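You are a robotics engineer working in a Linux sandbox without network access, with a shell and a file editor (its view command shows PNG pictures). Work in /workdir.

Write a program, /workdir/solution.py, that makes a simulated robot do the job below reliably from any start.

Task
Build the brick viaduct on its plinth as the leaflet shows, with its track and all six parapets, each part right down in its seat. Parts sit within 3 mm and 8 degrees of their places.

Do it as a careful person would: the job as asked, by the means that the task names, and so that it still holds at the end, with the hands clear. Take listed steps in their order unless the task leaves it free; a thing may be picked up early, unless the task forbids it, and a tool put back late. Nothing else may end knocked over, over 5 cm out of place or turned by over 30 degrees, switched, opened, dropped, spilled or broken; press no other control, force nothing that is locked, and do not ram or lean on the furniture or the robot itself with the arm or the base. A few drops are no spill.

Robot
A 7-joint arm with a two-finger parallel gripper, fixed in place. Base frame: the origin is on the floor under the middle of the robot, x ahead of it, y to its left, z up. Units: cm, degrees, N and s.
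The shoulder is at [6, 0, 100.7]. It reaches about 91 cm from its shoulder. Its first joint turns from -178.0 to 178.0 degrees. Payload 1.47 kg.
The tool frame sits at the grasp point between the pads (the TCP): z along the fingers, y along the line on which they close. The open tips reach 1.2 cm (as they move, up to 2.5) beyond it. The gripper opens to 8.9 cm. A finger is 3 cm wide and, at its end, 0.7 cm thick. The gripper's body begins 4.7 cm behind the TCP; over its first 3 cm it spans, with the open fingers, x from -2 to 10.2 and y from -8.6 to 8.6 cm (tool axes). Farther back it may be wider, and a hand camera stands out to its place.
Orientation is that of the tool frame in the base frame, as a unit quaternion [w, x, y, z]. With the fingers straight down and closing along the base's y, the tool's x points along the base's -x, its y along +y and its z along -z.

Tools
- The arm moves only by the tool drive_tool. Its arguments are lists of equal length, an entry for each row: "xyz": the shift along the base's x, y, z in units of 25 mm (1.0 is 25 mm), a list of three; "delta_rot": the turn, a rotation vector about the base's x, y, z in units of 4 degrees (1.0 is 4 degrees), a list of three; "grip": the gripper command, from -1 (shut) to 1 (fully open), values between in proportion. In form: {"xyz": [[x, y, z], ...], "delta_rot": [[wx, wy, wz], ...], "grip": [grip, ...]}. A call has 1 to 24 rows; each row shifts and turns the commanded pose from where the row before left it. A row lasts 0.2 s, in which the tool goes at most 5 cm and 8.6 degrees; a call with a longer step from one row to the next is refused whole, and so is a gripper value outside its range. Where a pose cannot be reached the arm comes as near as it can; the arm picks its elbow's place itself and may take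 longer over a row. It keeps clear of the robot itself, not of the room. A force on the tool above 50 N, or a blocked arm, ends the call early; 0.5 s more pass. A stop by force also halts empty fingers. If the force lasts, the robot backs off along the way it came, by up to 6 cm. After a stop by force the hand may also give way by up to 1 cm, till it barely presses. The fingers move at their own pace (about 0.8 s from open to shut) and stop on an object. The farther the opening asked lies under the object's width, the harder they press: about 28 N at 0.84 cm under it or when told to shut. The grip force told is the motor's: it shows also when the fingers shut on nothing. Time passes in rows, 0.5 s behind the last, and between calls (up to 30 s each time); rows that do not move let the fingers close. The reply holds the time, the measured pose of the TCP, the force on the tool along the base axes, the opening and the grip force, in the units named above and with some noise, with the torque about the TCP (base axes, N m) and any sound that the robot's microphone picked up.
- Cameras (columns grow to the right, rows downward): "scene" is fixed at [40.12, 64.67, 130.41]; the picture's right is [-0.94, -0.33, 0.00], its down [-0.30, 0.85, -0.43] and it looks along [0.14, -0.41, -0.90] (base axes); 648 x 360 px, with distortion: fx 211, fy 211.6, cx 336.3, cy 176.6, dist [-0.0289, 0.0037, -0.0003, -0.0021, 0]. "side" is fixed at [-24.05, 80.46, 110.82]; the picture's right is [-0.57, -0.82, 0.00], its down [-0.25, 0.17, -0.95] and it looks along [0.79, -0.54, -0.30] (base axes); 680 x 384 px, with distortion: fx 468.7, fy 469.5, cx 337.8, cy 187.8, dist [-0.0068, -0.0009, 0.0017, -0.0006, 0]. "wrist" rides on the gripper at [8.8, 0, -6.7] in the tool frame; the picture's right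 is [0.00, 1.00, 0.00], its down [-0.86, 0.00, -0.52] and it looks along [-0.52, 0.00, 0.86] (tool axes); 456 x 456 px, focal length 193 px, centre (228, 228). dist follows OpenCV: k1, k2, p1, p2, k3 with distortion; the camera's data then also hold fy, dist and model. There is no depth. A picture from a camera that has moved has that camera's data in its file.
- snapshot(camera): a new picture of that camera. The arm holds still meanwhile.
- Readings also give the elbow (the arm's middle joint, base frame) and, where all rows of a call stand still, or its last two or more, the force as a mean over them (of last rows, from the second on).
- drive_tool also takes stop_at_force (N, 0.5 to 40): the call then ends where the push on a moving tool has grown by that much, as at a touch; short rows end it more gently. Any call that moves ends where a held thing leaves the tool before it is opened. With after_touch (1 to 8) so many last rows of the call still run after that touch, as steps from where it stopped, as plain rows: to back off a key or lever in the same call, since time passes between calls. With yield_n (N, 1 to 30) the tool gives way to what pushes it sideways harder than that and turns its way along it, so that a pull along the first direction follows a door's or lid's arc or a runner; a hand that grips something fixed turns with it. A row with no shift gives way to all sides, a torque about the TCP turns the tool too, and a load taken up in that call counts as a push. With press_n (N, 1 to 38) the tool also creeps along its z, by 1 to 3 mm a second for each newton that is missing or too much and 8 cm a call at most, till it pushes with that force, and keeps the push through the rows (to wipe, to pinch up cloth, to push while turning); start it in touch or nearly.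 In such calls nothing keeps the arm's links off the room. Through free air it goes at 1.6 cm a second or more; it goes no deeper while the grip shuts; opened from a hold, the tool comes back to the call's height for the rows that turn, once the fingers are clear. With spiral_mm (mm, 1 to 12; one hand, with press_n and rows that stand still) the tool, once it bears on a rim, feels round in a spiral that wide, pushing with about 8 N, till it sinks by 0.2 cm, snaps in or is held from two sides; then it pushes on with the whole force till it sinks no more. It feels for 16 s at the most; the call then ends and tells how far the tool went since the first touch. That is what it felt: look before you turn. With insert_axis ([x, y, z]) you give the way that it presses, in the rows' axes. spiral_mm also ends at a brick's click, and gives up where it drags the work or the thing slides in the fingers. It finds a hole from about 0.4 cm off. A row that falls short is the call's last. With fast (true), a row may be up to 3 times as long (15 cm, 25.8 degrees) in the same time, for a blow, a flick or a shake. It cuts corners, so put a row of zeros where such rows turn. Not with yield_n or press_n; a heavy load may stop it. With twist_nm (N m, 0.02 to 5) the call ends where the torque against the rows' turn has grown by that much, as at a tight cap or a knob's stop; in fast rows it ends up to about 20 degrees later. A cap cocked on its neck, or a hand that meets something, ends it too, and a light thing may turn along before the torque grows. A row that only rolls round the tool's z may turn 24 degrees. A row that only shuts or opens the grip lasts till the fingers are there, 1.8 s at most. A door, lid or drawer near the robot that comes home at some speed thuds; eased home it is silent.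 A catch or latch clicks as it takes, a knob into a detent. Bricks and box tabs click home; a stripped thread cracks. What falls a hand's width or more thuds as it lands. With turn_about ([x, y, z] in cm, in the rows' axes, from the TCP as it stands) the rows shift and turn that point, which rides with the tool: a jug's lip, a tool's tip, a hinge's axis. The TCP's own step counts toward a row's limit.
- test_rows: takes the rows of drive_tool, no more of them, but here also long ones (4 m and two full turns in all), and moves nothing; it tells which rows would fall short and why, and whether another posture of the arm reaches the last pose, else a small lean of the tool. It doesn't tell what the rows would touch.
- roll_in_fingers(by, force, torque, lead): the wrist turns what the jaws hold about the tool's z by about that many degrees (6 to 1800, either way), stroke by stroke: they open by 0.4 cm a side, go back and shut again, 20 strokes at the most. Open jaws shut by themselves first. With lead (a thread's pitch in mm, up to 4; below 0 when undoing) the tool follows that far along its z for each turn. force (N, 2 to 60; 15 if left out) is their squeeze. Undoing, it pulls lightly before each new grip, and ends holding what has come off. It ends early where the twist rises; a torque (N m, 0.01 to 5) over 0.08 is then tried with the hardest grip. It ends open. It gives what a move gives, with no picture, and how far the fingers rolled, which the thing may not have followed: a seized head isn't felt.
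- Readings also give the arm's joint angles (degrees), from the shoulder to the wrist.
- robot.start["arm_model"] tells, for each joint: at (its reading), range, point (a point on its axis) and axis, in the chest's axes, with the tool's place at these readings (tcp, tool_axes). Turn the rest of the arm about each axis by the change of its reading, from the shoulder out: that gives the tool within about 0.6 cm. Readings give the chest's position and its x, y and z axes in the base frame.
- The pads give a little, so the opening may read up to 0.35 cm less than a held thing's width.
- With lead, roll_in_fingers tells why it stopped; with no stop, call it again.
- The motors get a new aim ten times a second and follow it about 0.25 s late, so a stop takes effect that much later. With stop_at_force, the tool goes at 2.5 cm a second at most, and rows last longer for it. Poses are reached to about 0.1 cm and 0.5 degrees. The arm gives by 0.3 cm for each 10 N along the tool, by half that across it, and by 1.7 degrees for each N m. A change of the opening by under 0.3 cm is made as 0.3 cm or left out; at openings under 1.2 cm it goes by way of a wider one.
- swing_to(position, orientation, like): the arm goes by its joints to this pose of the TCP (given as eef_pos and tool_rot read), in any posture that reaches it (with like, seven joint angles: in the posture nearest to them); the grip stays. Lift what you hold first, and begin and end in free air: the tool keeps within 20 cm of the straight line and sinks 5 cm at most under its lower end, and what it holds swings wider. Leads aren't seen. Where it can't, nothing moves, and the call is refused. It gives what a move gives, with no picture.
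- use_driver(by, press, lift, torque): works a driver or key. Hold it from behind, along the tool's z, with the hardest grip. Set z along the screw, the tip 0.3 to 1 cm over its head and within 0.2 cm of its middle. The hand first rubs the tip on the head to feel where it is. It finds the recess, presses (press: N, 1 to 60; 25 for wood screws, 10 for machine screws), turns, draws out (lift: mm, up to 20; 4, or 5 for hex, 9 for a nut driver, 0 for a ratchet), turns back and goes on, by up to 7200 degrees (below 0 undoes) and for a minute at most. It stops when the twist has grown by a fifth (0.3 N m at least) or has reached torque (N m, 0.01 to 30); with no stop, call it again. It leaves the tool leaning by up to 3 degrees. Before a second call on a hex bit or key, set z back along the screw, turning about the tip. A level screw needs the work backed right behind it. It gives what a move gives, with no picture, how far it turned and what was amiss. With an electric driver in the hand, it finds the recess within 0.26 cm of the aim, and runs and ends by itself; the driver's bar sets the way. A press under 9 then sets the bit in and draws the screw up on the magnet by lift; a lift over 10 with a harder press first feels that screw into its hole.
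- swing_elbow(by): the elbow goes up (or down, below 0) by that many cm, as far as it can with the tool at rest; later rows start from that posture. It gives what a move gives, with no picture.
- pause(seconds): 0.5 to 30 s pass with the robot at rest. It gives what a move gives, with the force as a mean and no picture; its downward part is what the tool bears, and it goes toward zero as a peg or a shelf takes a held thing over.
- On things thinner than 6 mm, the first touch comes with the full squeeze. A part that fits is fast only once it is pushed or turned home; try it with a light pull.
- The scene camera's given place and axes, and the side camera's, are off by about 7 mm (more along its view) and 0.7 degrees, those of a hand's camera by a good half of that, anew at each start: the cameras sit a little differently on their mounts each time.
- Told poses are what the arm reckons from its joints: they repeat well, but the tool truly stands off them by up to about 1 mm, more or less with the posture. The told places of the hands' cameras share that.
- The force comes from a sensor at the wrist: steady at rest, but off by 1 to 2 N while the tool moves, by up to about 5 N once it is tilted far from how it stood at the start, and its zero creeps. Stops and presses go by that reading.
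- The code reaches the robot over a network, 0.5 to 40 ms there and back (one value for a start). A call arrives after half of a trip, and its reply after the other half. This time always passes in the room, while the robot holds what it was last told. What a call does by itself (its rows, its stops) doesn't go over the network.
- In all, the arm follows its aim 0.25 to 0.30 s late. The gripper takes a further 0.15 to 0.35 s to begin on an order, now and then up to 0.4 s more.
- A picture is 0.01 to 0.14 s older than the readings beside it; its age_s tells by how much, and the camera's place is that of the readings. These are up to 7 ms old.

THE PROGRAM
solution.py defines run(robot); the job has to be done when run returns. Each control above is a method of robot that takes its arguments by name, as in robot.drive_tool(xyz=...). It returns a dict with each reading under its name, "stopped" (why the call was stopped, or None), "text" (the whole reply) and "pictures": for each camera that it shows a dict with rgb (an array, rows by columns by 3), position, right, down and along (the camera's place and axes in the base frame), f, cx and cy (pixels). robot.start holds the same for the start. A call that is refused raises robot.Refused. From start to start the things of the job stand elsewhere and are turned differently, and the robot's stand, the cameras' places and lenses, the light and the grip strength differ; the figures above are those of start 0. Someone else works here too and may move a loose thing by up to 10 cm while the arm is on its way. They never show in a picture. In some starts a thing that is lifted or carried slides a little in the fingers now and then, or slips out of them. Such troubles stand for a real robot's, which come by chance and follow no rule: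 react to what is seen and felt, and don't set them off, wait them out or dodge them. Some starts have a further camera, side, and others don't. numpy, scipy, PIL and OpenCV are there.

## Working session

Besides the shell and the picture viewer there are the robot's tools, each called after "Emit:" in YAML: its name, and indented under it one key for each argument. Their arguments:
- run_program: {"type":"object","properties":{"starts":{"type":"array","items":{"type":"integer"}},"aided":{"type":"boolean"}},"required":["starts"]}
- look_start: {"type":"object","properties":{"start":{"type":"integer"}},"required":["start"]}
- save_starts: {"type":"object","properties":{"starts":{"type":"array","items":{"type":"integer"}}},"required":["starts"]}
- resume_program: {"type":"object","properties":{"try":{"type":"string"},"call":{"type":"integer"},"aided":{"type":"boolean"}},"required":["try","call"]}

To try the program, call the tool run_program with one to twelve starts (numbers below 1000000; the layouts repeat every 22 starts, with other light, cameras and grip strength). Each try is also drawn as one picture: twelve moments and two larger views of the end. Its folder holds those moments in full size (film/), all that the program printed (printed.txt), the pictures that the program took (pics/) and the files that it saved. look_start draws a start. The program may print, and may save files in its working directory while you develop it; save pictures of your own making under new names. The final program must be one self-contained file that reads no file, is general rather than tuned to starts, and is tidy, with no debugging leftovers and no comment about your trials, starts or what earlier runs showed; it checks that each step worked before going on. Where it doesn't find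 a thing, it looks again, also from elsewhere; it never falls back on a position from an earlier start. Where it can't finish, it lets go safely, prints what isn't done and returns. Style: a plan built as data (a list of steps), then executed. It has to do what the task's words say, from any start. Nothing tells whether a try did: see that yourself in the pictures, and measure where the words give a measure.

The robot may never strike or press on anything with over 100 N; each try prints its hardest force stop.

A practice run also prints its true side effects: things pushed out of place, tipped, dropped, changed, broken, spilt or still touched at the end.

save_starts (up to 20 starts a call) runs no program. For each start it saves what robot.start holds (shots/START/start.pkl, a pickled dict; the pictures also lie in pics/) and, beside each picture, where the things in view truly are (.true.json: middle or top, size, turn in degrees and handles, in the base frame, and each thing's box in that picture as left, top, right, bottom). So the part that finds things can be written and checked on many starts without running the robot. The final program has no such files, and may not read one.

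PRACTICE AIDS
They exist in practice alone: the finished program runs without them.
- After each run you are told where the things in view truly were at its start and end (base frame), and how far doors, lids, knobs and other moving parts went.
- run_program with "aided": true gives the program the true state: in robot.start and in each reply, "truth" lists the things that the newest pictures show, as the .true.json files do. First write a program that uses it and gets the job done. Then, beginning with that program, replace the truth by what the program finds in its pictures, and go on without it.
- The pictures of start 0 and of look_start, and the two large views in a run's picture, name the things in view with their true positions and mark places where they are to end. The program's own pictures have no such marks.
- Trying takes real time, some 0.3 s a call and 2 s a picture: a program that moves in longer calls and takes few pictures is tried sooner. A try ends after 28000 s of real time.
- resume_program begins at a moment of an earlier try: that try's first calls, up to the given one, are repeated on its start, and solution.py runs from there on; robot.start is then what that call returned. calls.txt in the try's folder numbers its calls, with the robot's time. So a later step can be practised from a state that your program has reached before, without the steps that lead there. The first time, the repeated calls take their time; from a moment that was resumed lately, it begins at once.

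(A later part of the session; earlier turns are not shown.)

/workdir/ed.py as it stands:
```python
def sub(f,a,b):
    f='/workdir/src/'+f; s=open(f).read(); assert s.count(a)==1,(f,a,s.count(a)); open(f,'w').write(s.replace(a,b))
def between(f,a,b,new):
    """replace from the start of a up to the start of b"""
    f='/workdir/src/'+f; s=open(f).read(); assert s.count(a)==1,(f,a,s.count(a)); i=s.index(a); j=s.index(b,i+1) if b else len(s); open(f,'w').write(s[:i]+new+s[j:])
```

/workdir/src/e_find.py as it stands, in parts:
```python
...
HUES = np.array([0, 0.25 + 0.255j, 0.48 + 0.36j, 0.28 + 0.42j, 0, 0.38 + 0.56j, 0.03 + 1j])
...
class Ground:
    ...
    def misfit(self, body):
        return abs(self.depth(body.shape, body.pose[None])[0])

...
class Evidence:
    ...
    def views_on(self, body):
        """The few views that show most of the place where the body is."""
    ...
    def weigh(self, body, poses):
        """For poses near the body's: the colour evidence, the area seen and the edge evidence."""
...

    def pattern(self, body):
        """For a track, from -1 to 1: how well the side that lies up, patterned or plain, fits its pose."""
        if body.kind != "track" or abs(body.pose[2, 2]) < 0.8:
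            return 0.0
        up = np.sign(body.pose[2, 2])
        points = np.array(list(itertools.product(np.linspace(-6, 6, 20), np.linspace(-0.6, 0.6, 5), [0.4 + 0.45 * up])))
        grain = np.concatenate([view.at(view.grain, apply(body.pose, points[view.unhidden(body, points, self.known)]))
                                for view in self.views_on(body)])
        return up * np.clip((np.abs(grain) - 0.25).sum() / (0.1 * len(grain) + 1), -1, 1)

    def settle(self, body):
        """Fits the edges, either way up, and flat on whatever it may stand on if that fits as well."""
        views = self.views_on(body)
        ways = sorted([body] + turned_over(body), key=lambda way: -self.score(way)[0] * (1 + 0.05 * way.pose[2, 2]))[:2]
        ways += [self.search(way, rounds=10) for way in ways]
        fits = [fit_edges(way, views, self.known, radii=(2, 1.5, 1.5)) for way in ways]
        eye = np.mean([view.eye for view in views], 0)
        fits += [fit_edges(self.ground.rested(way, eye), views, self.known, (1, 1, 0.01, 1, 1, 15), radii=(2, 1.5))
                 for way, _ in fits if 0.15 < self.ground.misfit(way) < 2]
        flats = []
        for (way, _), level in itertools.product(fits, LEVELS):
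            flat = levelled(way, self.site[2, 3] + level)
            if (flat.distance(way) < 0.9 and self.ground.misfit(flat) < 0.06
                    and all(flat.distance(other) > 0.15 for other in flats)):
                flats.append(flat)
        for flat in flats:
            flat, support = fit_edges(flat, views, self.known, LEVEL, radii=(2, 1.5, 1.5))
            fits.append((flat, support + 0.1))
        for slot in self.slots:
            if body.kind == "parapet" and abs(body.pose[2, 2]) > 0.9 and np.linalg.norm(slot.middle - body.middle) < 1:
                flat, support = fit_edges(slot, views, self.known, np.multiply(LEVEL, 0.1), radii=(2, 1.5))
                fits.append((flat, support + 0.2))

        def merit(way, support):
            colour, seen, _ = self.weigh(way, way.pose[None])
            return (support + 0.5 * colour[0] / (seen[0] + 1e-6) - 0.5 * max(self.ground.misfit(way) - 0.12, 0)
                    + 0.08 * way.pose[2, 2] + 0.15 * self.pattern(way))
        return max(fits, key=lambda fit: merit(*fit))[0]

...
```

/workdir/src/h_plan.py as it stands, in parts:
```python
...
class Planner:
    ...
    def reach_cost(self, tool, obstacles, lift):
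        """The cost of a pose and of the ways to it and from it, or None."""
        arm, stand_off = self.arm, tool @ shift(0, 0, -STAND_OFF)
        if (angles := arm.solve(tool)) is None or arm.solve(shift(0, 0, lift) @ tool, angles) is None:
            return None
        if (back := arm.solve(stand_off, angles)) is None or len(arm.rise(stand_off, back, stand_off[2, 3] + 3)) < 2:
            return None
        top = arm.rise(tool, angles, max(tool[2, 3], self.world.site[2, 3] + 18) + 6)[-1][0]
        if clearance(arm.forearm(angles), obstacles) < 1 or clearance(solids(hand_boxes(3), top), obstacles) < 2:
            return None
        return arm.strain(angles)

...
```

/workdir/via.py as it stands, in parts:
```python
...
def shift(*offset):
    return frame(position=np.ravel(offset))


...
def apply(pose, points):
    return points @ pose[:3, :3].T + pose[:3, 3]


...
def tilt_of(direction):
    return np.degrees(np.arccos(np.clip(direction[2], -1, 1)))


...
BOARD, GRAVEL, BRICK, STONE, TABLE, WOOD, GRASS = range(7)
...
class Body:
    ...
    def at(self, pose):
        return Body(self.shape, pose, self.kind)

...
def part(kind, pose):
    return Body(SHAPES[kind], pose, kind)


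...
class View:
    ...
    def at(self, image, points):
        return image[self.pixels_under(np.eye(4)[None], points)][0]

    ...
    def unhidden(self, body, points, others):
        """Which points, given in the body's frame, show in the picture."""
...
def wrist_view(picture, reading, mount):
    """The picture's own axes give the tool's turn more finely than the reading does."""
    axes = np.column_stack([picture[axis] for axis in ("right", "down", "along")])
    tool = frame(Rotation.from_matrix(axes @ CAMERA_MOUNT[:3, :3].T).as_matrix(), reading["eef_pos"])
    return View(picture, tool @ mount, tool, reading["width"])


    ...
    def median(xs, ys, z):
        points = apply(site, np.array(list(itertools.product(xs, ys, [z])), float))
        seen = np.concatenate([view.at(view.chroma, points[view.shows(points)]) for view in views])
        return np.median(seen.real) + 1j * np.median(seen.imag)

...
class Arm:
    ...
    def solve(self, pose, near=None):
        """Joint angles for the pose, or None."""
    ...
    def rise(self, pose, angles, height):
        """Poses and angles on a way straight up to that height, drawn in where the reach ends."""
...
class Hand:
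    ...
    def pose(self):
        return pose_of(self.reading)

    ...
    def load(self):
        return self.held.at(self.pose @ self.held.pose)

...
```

View /workdir/v/m.png

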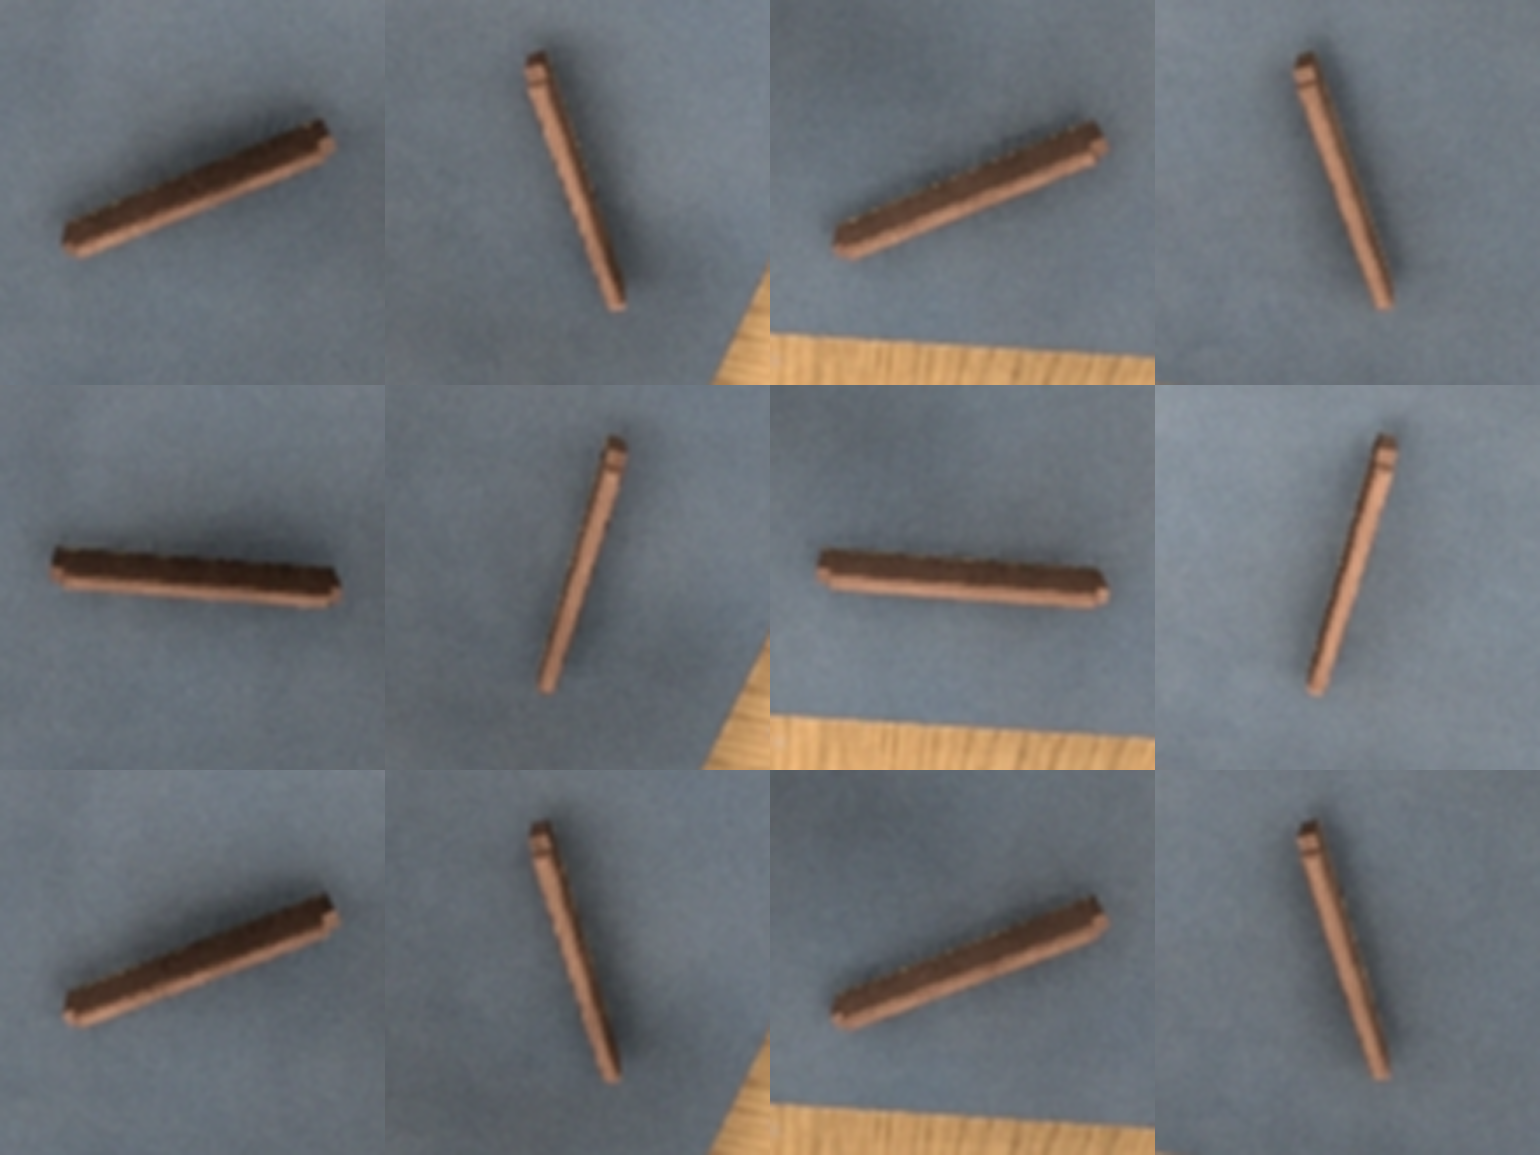

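```bash
cd /workdir && cat > q38.py <<'E'
"""top-face colour of standing parapets"""
from q12 import *
import glob,os
out=[]
for d in sorted(glob.glob('runs/03[78]_start*')):
    run=os.path.basename(d)
    st,plans,rev=pickle.load(open(f'{d}/states.pkl','rb')); start,log=rr.load(run)
    for n,(call,s) in enumerate(sorted(rev.items())):
        if 'after' not in s: continue
        truth=[t for i in s['views'] for t in (log[i][2].get('truth') or []) if t['name']=='parapet wall']
        c=[]
        for k,p in s['after']:
            b=part(k,p)
            if k=='parapet' and abs(p[2,2])>0.9:
                tr=[t for t in truth if np.linalg.norm(t['centre']-b.middle)<0.8]
                if tr and (n==0 or (s['suspect'] and np.linalg.norm(part(*s['suspect']).middle-b.middle)<8)): c.append((b,tr[-1]['tilt']))
        if not c: continue
        V=[]
        for i in s['views']:
            j=i-1
            while isinstance(log[j][2],str) or log[j][0]=='snapshot': j-=1
            V.append(wrist_view(rr.pic(log[i][2]),log[j][2],s['mount']))
        others=[part(*a) for a in s['seated'].values()]
        for b,t in c:
            up=np.sign(b.pose[2,2]); pts=np.array([(x,0,0.85+0.87*up) for x in np.linspace(-3.6,3.6,25)])
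            ch=[];ds=[]
            for v in sorted(V,key=lambda v:np.linalg.norm(v.eye-b.middle))[:6]:
                w=apply(b.pose,pts[v.unhidden(b,pts,others)]); ch.append(v.at(v.chroma,w)); ds+= [np.linalg.norm(v.eye-b.middle)]*len(w)
            ch=np.concatenate(ch)
            if len(ch)<10: continue
            m=np.median(ch.real)+1j*np.median(ch.imag); P=s['palette']
            out.append((run,call,n==0,round(tilt_of(b.pose[:3,2])),t,m,P,np.mean(ds)))
pickle.dump(out,open('top.pkl','wb'))
E
time python q38.py; python - <<'E'
import pickle,numpy as np
o=pickle.load(open('/workdir/top.pkl','rb'))
for first in (True,False):
  for dn in (False,True):
    r=[x for x in o if x[2]==first and (x[4]>90)==dn]
    if not r: continue
    z=np.array([(x[5]-x[6][0])/abs(x[6][6]-x[6][0]) for x in r])
    print('first',first,'down',dn,len(r),'misread',sum((x[3]>90)!=dn for x in r),'re',np.percentile(z.real,[0,5,50,95,100]).round(2),'im',np.percentile(z.imag,[0,5,50,95,100]).round(2),'ang',np.percentile(np.degrees(np.angle(z)),[0,5,50,95,100]).round(0))
    if dn: print(sorted({x[0] for x in r}))
E
```

```text
first True down False 88 misread 0 re [0.25 0.26 0.28 0.29 0.3 ] im [0.35 0.38 0.39 0.41 0.41] ang [53. 54. 55. 56. 56.]
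first False down False 30 misread 0 re [0.25 0.25 0.27 0.29 0.29] im [0.36 0.37 0.4  0.43 0.43] ang [54. 55. 56. 57. 58.]
first False down True 28 misread 18 re [0.4  0.41 0.41 0.44 0.46] im [0.28 0.29 0.29 0.32 0.33] ang [34. 34. 35. 37. 37.]
['038_start353', '038_start355', '038_start358', '038_start362']
real	0m19.514s
user	0m17.571s
sys	0m1.353s
```

```bash
cd /workdir && cp -r src src_v11 && python - <<'E'
from ed import *
between('e_find.py','    def pattern(self, body):','    def settle(self, body):','''    def upper_side(self, body, image, breadth):
        """The values of one of the views' maps along the middle of the part's upper side."""
        grid = itertools.product(np.linspace(-0.42, 0.42, 20), np.linspace(-breadth, breadth, 5), [np.sign(body.pose[2, 2])])
        points = body.shape.middle + np.array(list(grid)) * (*body.shape.size[:2], body.shape.size[2] / 2 + 0.04)
        return np.concatenate([view.at(image(view), apply(body.pose, points[view.unhidden(body, points, self.known)]))
                               for view in self.views_on(body)])

    def shows_top(self, body):
        """How surely a part's upper side is its top, or below zero its foot: a track's is ribbed, a parapet's stone."""
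        if body.kind == "track":
            grain = self.upper_side(body, lambda view: view.grain, 0.24)
            return 0.15 * np.clip((np.abs(grain) - 0.25).sum() / (0.1 * len(grain) + 1), -1, 1)
        if body.kind == "parapet":
            hues = np.angle(self.upper_side(body, lambda view: view.chroma, 0) - self.palette[BOARD])
            brick, stone = np.angle(HUES[[BRICK, STONE]])
            return 0.25 * np.clip((2 * hues - brick - stone) / (stone - brick), -1, 1).sum() / (len(hues) + 50)
        return 0.0

''')
sub('e_find.py','''            colour, seen, _ = self.weigh(way, way.pose[None])
            return (support + 0.5 * colour[0] / (seen[0] + 1e-6) - 0.5 * max(self.ground.misfit(way) - 0.12, 0)
                    + 0.08 * way.pose[2, 2] + 0.15 * self.pattern(way))''','''            (colour, seen, _), upright = self.weigh(way, way.pose[None]), way.pose[2, 2]
            return (support + 0.5 * colour[0] / (seen[0] + 1e-6) - 0.5 * max(self.ground.misfit(way) - 0.12, 0)
                    + upright * (0.08 + (self.shows_top(way) if abs(upright) > 0.8 else 0)))''')
sub('h_plan.py','''        if (angles := arm.solve(tool)) is None or arm.solve(shift(0, 0, lift) @ tool, angles) is None:
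            return None
        if (back := arm.solve(stand_off, angles)) is None or len(arm.rise(stand_off, back, stand_off[2, 3] + 3)) < 2:
            return None
''','''        if (back := arm.solve(stand_off)) is None or (angles := arm.solve(tool, back)) is None:
            return None
        if arm.solve(shift(0, 0, lift) @ tool, angles) is None or len(arm.rise(stand_off, back, stand_off[2, 3] + 3)) < 2:
            return None
''')
E
cat ed.py; sh mk.sh; sed -n '/def upper_side/,/def settle/p' src/e_find.py | tail -5; python q24.py 038_start362 788 950 1014 1120 1291 1301; python - <<'E'
import pickle
o=pickle.load(open('/workdir/top.pkl','rb'))
print([(x[0][-3:],x[1]) for x in o if x[4]>90 and x[3]<90 and x[0][-3:]!='362'])
print([(x[0][:3]+x[0][-3:],x[1]) for x in o if x[4]<90 and not x[2]][:14])
E
```

```text
def sub(f,a,b):
    f='/workdir/src/'+f; s=open(f).read(); assert s.count(a)==1,(f,a,s.count(a)); open(f,'w').write(s.replace(a,b))
def between(f,a,b,new):
    """replace from the start of a up to the start of b"""
    f='/workdir/src/'+f; s=open(f).read(); assert s.count(a)==1,(f,a,s.count(a)); i=s.index(a); j=s.index(b,i+1) if b else len(s); open(f,'w').write(s[:i]+new+s[j:])
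            brick, stone = np.angle(HUES[[BRICK, STONE]])
            return 0.25 * np.clip((2 * hues - brick - stone) / (stone - brick), -1, 1).sum() / (len(hues) + 50)
        return 0.0

    def settle(self, body):
038362 788 4 belied [] unseated  miss [] ['par(-35.94,-9.53,0.85 y121 t180)'] 2s
038362 950 4 belied [] unseated  miss [] ['par(-35.95,-9.64,0.85 y90 t180)'] 1s
038362 1014 4 belied [] unseated  miss [] ['par(-35.96,-9.66,0.85 y90 t180)'] 2s
038362 1120 4 belied [] unseated  miss [] ['par(-36.04,-9.37,0.85 y90 t180)'] 1s
038362 1291 4 belied [] unseated  miss [] ['par(-35.99,-9.58,0.85 y-61 t180)'] 2s
038362 1301 4 belied [] unseated  miss [] [] 0s
[('353', 836), ('353', 968), ('353', 1090), ('353', 1188), ('358', 1388), ('358', 1437), ('358', 1465)]
[('037335', 786), ('037335', 786), ('037335', 1040), ('037336', 804), ('037336', 804), ('037338', 985), ('037341', 548), ('038350', 990), ('038354', 1003), ('038354', 1384), ('038355', 694), ('038355', 1075), ('038356', 1194), ('038356', 1403)]
```

```bash
cd /workdir && python rr.py 038_start354 1165-1182 1236-1256 1570-1584 | cut -c1-150
```

```text
1165 drive d[0.0, 0.0, -12.0] n16 g0.00  t2000 [49.61, 19.2, 81.86] w 0.0 21.3 F [-0.5, 0.4, 0.7]  
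1166 drive d[1.77, 1.71, -3.15] n11 g0.00 4 t2003 [51.31, 20.99, 78.69] w 0.0 20.8 F [-0.9, 0.0, 0.9]  
1167 drive d[0.0, 0.0, -2.0] n17 g0.00 2.5 t2006 [51.28, 20.9, 77.52] w 0.0 20.5 F [-1.8, -1.5, 1.7] stopped in row 12: the force o 
1168 drive d[0.0, 0.0, -0.1] n1 g0.00  t2007 [51.29, 20.9, 77.49] w 0.0 20.9 F [-2.8, -2.2, 2.5]  
1169 drive d[-2.9, -0.78, 0.0] n6 g0.00 15 t2008 [48.59, 20.31, 77.45] w 0.0 20.8 F [2.0, 0.6, 4.5]  
1170 drive d[-1.45, -0.39, 0.0] n3 g0.00 15 t2010 [47.09, 19.86, 77.44] w 0.0 21.7 F [2.3, 1.5, 5.3]  
1171 drive d[-0.89, -0.87, 2.57] n2 g0.00  t2010 [46.05, 18.95, 79.83] w 0.0 21.2 F [-0.5, 0.2, 0.2]  
1172 drive d[0.0, 0.0, 3.0] n1 g0.00  t2011 [46.12, 18.87, 82.88] w 0.0 20.5 F [-1.2, 0.3, 0.4]  
1173 drive d[0.0, 0.0, 0.0] n1 g8.89  t2013 [46.16, 18.9, 82.9] w 8.88 0.0 F [-0.2, 0.1, 0.4]  
1174 drive d[0.0, 0.0, 7.48] n10 g8.89  t2015 [46.13, 18.98, 90.3] w 8.88 0.1 F [-0.3, -0.1, 0.7]  
1175 swing  t2019 [38.84, 28.13, 90.32] w 8.88 0.0 F [-0.4, 0.1, 0.5]  
1176 drive d[0.0, 0.0, -8.0] n3 g8.89  t2020 [38.94, 28.16, 82.29] w 8.88 0.1 F [-0.9, 0.2, 0.6]  
1177 snapshot
1178 swing  t2022 [46.71, 19.95, 86.51] w 8.88 0.1 F [-0.8, 0.3, 0.1]  
1179 snapshot
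1180 swing  t2026 [49.2, 15.17, 86.58] w 8.88 0.0 F [-0.8, 0.4, 1.0]  
1181 snapshot
1182 drive d[0.0, 0.0, 4.0] n2 g8.89  t2027 [49.11, 15.16, 90.55] w 8.88 0.1 F [-0.6, 0.1, 0.3]  

1236 swing  t2124 [49.08, 23.17, 90.33] w 0.0 22.6 F [-1.1, 0.1, 0.7]  
1237 drive d[0.0, 0.0, -7.24] n10 g0.00  t2126 [49.08, 23.2, 83.04] w 0.0 22.4 F [-0.7, 0.0, 0.3]  
1238 drive d[0.49, 0.49, -3.94] n11 g0.00 4 t2129 [49.51, 23.67, 79.09] w 0.0 22.6 F [-0.9, -0.2, 1.0]  
1239 drive d[0.0, 0.0, -2.0] n17 g0.00 2.5 t2132 [49.49, 23.59, 77.97] w 0.0 22.7 F [-0.8, -0.6, 0.3] stopped in row 11: the force o 
1240 drive d[0.0, 0.0, -0.1] n1 g0.00  t2132 [49.5, 23.59, 77.98] w 0.0 22.8 F [-1.0, -0.7, 0.3]  
1241 drive d[-2.6, 1.5, 0.0] n6 g0.00 15 t2134 [47.1, 25.12, 77.7] w 0.0 22.6 F [2.0, -1.9, 5.7]  
1242 drive d[-2.6, 1.5, 0.0] n6 g0.00 15 t2136 [44.33, 26.57, 77.67] w 0.0 22.4 F [0.9, -1.7, 5.1]  
1243 drive d[-2.6, 1.5, 0.0] n6 g0.00 15 t2138 [41.8, 28.11, 77.72] w 0.0 22.9 F [0.8, -1.2, 4.1]  
1244 drive d[-2.6, 1.5, 0.0] n6 g0.00 15 t2139 [39.22, 29.64, 77.68] w 0.0 22.8 F [0.7, -1.4, 4.0]  
1245 drive d[-2.6, 1.5, 0.0] n6 g0.00 15 t2141 [36.52, 31.1, 77.7] w 0.0 22.6 F [-1.3, 0.2, 1.9]  
1246 drive d[-2.6, 1.5, 0.0] n6 g0.00 15 t2143 [34.03, 32.63, 77.7] w 0.0 22.7 F [1.0, -0.4, 2.8]  
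1247 drive d[-2.6, 1.5, 0.0] n6 g0.00 15 t2145 [31.4, 34.08, 77.67] w 0.0 22.7 F [0.7, -0.7, 4.3]  
1248 drive d[-2.6, 1.5, 0.0] n6 g0.00 15 t2146 [28.89, 35.62, 77.68] w 0.0 22.9 F [1.1, -0.7, 3.9]  
1249 drive d[-2.6, 1.5, 0.0] n6 g0.00 15 t2148 [26.29, 37.14, 77.69] w 0.0 22.3 F [1.0, -1.3, 3.9]  
1250 drive d[-2.6, 1.5, 0.0] n6 g0.00 15 t2150 [23.67, 38.65, 77.69] w 0.0 22.7 F [0.8, -1.5, 3.7]  
1251 drive d[-0.24, -0.24, 2.97] n2 g0.00  t2151 [23.39, 38.31, 80.54] w 0.0 22.7 F [-0.5, 0.3, 0.0]  
1252 drive d[0.0, 0.0, 0.0] n1 g8.89  t2153 [23.42, 38.33, 80.55] w 8.88 0.0 F [-0.7, 0.4, 0.2]  
1253 swing  t2157 [24.58, 38.44, 86.53] w 8.88 0.2 F [-0.3, 0.1, 0.5]  
1254 snapshot
1255 swing  t2160 [27.31, 34.12, 86.52] w 8.88 0.1 F [-0.9, 0.2, 0.4]  
1256 snapshot

1570 drive d[0.0, 0.0, -7.35] n3 g0.00  t2677 [50.92, 20.88, 82.98] w 0.0 22.9 F [-0.2, 0.1, 1.0]  
1571 drive d[0.87, 0.88, -3.8] n10 g0.00 4 t2679 [51.82, 21.67, 79.14] w 0.0 22.0 F [-0.6, -0.3, 0.4]  
1572 drive d[0.0, 0.0, -2.0] n17 g0.00 2.5 t2682 [51.75, 21.69, 78.08] w 0.0 22.2 F [-0.8, -0.6, 0.7] stopped in row 12: the force o 
1573 drive d[0.0, 0.0, -0.1] n1 g0.00  t2683 [51.76, 21.69, 78.07] w 0.0 22.2 F [-2.7, -2.0, 3.0]  
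1574 drive d[-1.5, -2.6, 0.0] n6 g0.00 15 t2685 [50.37, 19.19, 77.68] w 0.0 23.0 F [0.5, 1.0, 2.7]  
1575 drive d[-0.75, -1.3, 0.0] n3 g0.00 15 t2686 [49.63, 17.97, 77.66] w 0.0 22.9 F [0.9, 1.7, 4.3]  
1576 drive d[-0.43, -0.45, 2.9] n2 g0.00  t2687 [49.05, 17.38, 80.34] w 0.0 22.7 F [-0.3, -0.4, 0.3]  
1577 drive d[0.0, 0.0, 0.0] n1 g8.89  t2689 [49.08, 17.39, 80.36] w 8.83 0.1 F [-0.5, -0.4, 0.4]  
1578 drive d[0.0, 0.0, 4.0] n2 g8.89  t2690 [49.04, 17.4, 84.37] w 8.83 0.1 F [-0.4, -0.1, 0.4]  
1579 swing  t2692 [40.76, 25.53, 84.4] w 8.83 0.1 F [-0.7, -0.4, 0.4]  
1580 drive d[0.0, 0.0, -2.03] n1 g8.89  t2693 [40.77, 25.52, 82.34] w 8.83 0.0 F [-0.6, -0.2, 0.4]  
1581 snapshot
1582 swing  t2695 [48.59, 17.3, 86.54] w 8.83 0.1 F [-0.5, -0.2, 0.7]  
1583 snapshot
1584 swing  t2699 [50.96, 12.54, 86.49] w 8.83 0.2 F [-0.5, -0.3, 0.6]  
```

```bash
cd /workdir && python q24.py 038_start353 836 968; python q24.py 038_start358 1388;  python q24.py 038_start355 694 1075; python q24.py 037_start335 786; awk 'length>120 {print FILENAME":"FNR": "length}' src/*.py | grep -v xxx | while IFS=: read f n l; do sed -n "${n}p" $f | grep -v DEBUG | sed "s|^|$f:$n:|"; done
```

```text
038353 836 4 belied [] unseated  miss [] ['par(-32.92,-4.55,0.85 y-60 t180)'] 2s
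038353 968 4 belied [] unseated  miss [] ['par(-32.94,-4.79,0.85 y-90 t180)'] 1s
038358 1388 4 belied [] unseated  miss [] ['par(18.61,5.06,0.85 y145 t180)'] 3s
038355 694 4 belied [] unseated  miss [] ['par(-2.10,3.27,3.05 y3 t0)'] 2s
038355 1075 4 belied [] unseated  miss [] ['par(-36.04,5.50,0.85 y120 t0)'] 1s
037335 786 4 belied [] unseated  miss [] ['par(25.54,-16.92,1.15 y-0 t0)'] 2s
src/e_find.py:141:        first, second = (colours[np.minimum(change(paint, np.ones((3, 3))), GRASS)] for change in (cv2.erode, cv2.dilate))
src/e_find.py:225:                    found.append((best[row, column], part(kind, self.site @ shift(place) @ turn @ shift(-shape.middle))))
src/e_find.py:250:        grid = itertools.product(np.linspace(-0.42, 0.42, 20), np.linspace(-breadth, breadth, 5), [np.sign(body.pose[2, 2])])
src/e_find.py:311:                  for way in [body] + turned_over(body) * (body.kind == "abutment") for axis in axes for tilt in (-22, 22)]
src/e_find.py:314:        return sorted((self.search(start, reach=0.9, rounds=8) for start in starts), key=lambda way: -self.score(way)[0])[:2]
src/e_find.py:326:        if plausible(body, colour, support) and colour + support > 0.4 and seen > 0.8 * body.shape.face and not in_print:
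src/e_find.py:343:                    scores, rough = zip(*sorted(((self.score(body)[0], body) for body in rough), key=lambda pair: -pair[0]))
src/f_arm.py:38:            angles[6] = turn_between(aligning(tool[:3, 2], pose[:3, 2]) @ tool, pose) @ pose[:3, 2] * (axes[6] @ tool[:3, 2])
src/f_arm.py:85:    return [shift(share * move) @ about(start[:3, 3], spin(turn, share)) @ start for share in np.linspace(0, 1, count + 1)]
src/f_arm.py:109:        return rows if self.held is None else np.concatenate([rows, solids(self.held.shape.boxes, poses @ self.held.pose)])
src/g_world.py:3:SURROUNDINGS = np.array([box for box, _ in block(BOARD_X, BOARD_Y, (-5, 0)) + block(90, (TABLE_FRONT, 70), (-9, -BOARD_THICKNESS))])
src/g_world.py:55:            solids(body.shape.boxes + [(-0.1, -0.1, -0.1), (0.1, 0.1, 0.6)], body.pose) for body in self.seated.values()])
src/g_world.py:141:                evidence = Evidence(self, views, [body for body in self.fixed() + self.loose if body not in bodies.values()])
src/g_world.py:202:        self.fresh = [other for other in self.loose if other.kind == body.kind and np.linalg.norm(other.middle - target) < 3]
src/h_plan.py:58:        if area > 0.08 if skew < 1 else np.ptp(pad_contact(shape, tool @ shift(0, 0, -0.15))[:2]) > 0.95 * shape.size[axis]:
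src/h_plan.py:166:        return [pose for pose in self.failed if np.linalg.norm(pose[:3, 3] - body.middle) < body.shape.size.max() / 2 + 2]
src/h_plan.py:177:        if arm.solve(shift(0, 0, lift) @ tool, angles) is None or len(arm.rise(stand_off, back, stand_off[2, 3] + 3)) < 2:
src/h_plan.py:235:            if not opening or clearance(solids(hand_boxes(grasp.width + 0.4 if grasp.square else opening), tool), own) < 0.1:
src/h_plan.py:316:        return sorted(((cost + 0.6 * slant_cost(turn @ grasp.pose), turn) for cost, turn in ways), key=lambda way: way[0])
src/h_plan.py:366:        for grasp, opening, base, extra in self.picks(body, grasps_of(body, self.bearing(body.pose)), self.obstacles(body),
src/h_plan.py:466:        """A pull on the near end of a part that lies far out, to make it point at the robot: the hand leans that way."""
src/h_plan.py:486:            return list(itertools.islice((tool for tool in tools if tool is not None and self.can_sink(obstacles, tool)), count))
src/h_plan.py:490:        spots = (top + along * length + side * across for side in (0, 1.5, -1.5, 2.7, -2.7) for along in (0, 0.35, -0.35))
src/h_plan.py:492:        yield sorted(usable(odd_pushers(body, obstacles), 30), key=lambda tool: np.linalg.norm(apply(tool, tip_reach(0) * Z) - top))
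src/h_plan.py:500:            move for move in self.slides(body, obstacles) if sum(unit(move) @ unit(other) > 0.8 for other in in_vain) < 2]
src/h_plan.py:531:        ways = [way_in(pose @ wish.grasp.pose) for pose in [body.pose] * (not (liftable and wish.seats)) + [wish.goal] * wish.seats]
src/i_build.py:202:            if np.linalg.norm(turn_between(hand.aim, tool)) > 15 or clearance(hand.solids(hover), world.obstacles()) < -0.3:
src/i_build.py:330:        return max(steps, key=lambda step: any(self.seems_seated(body, step) for body in self.world.loose), default=None)
```

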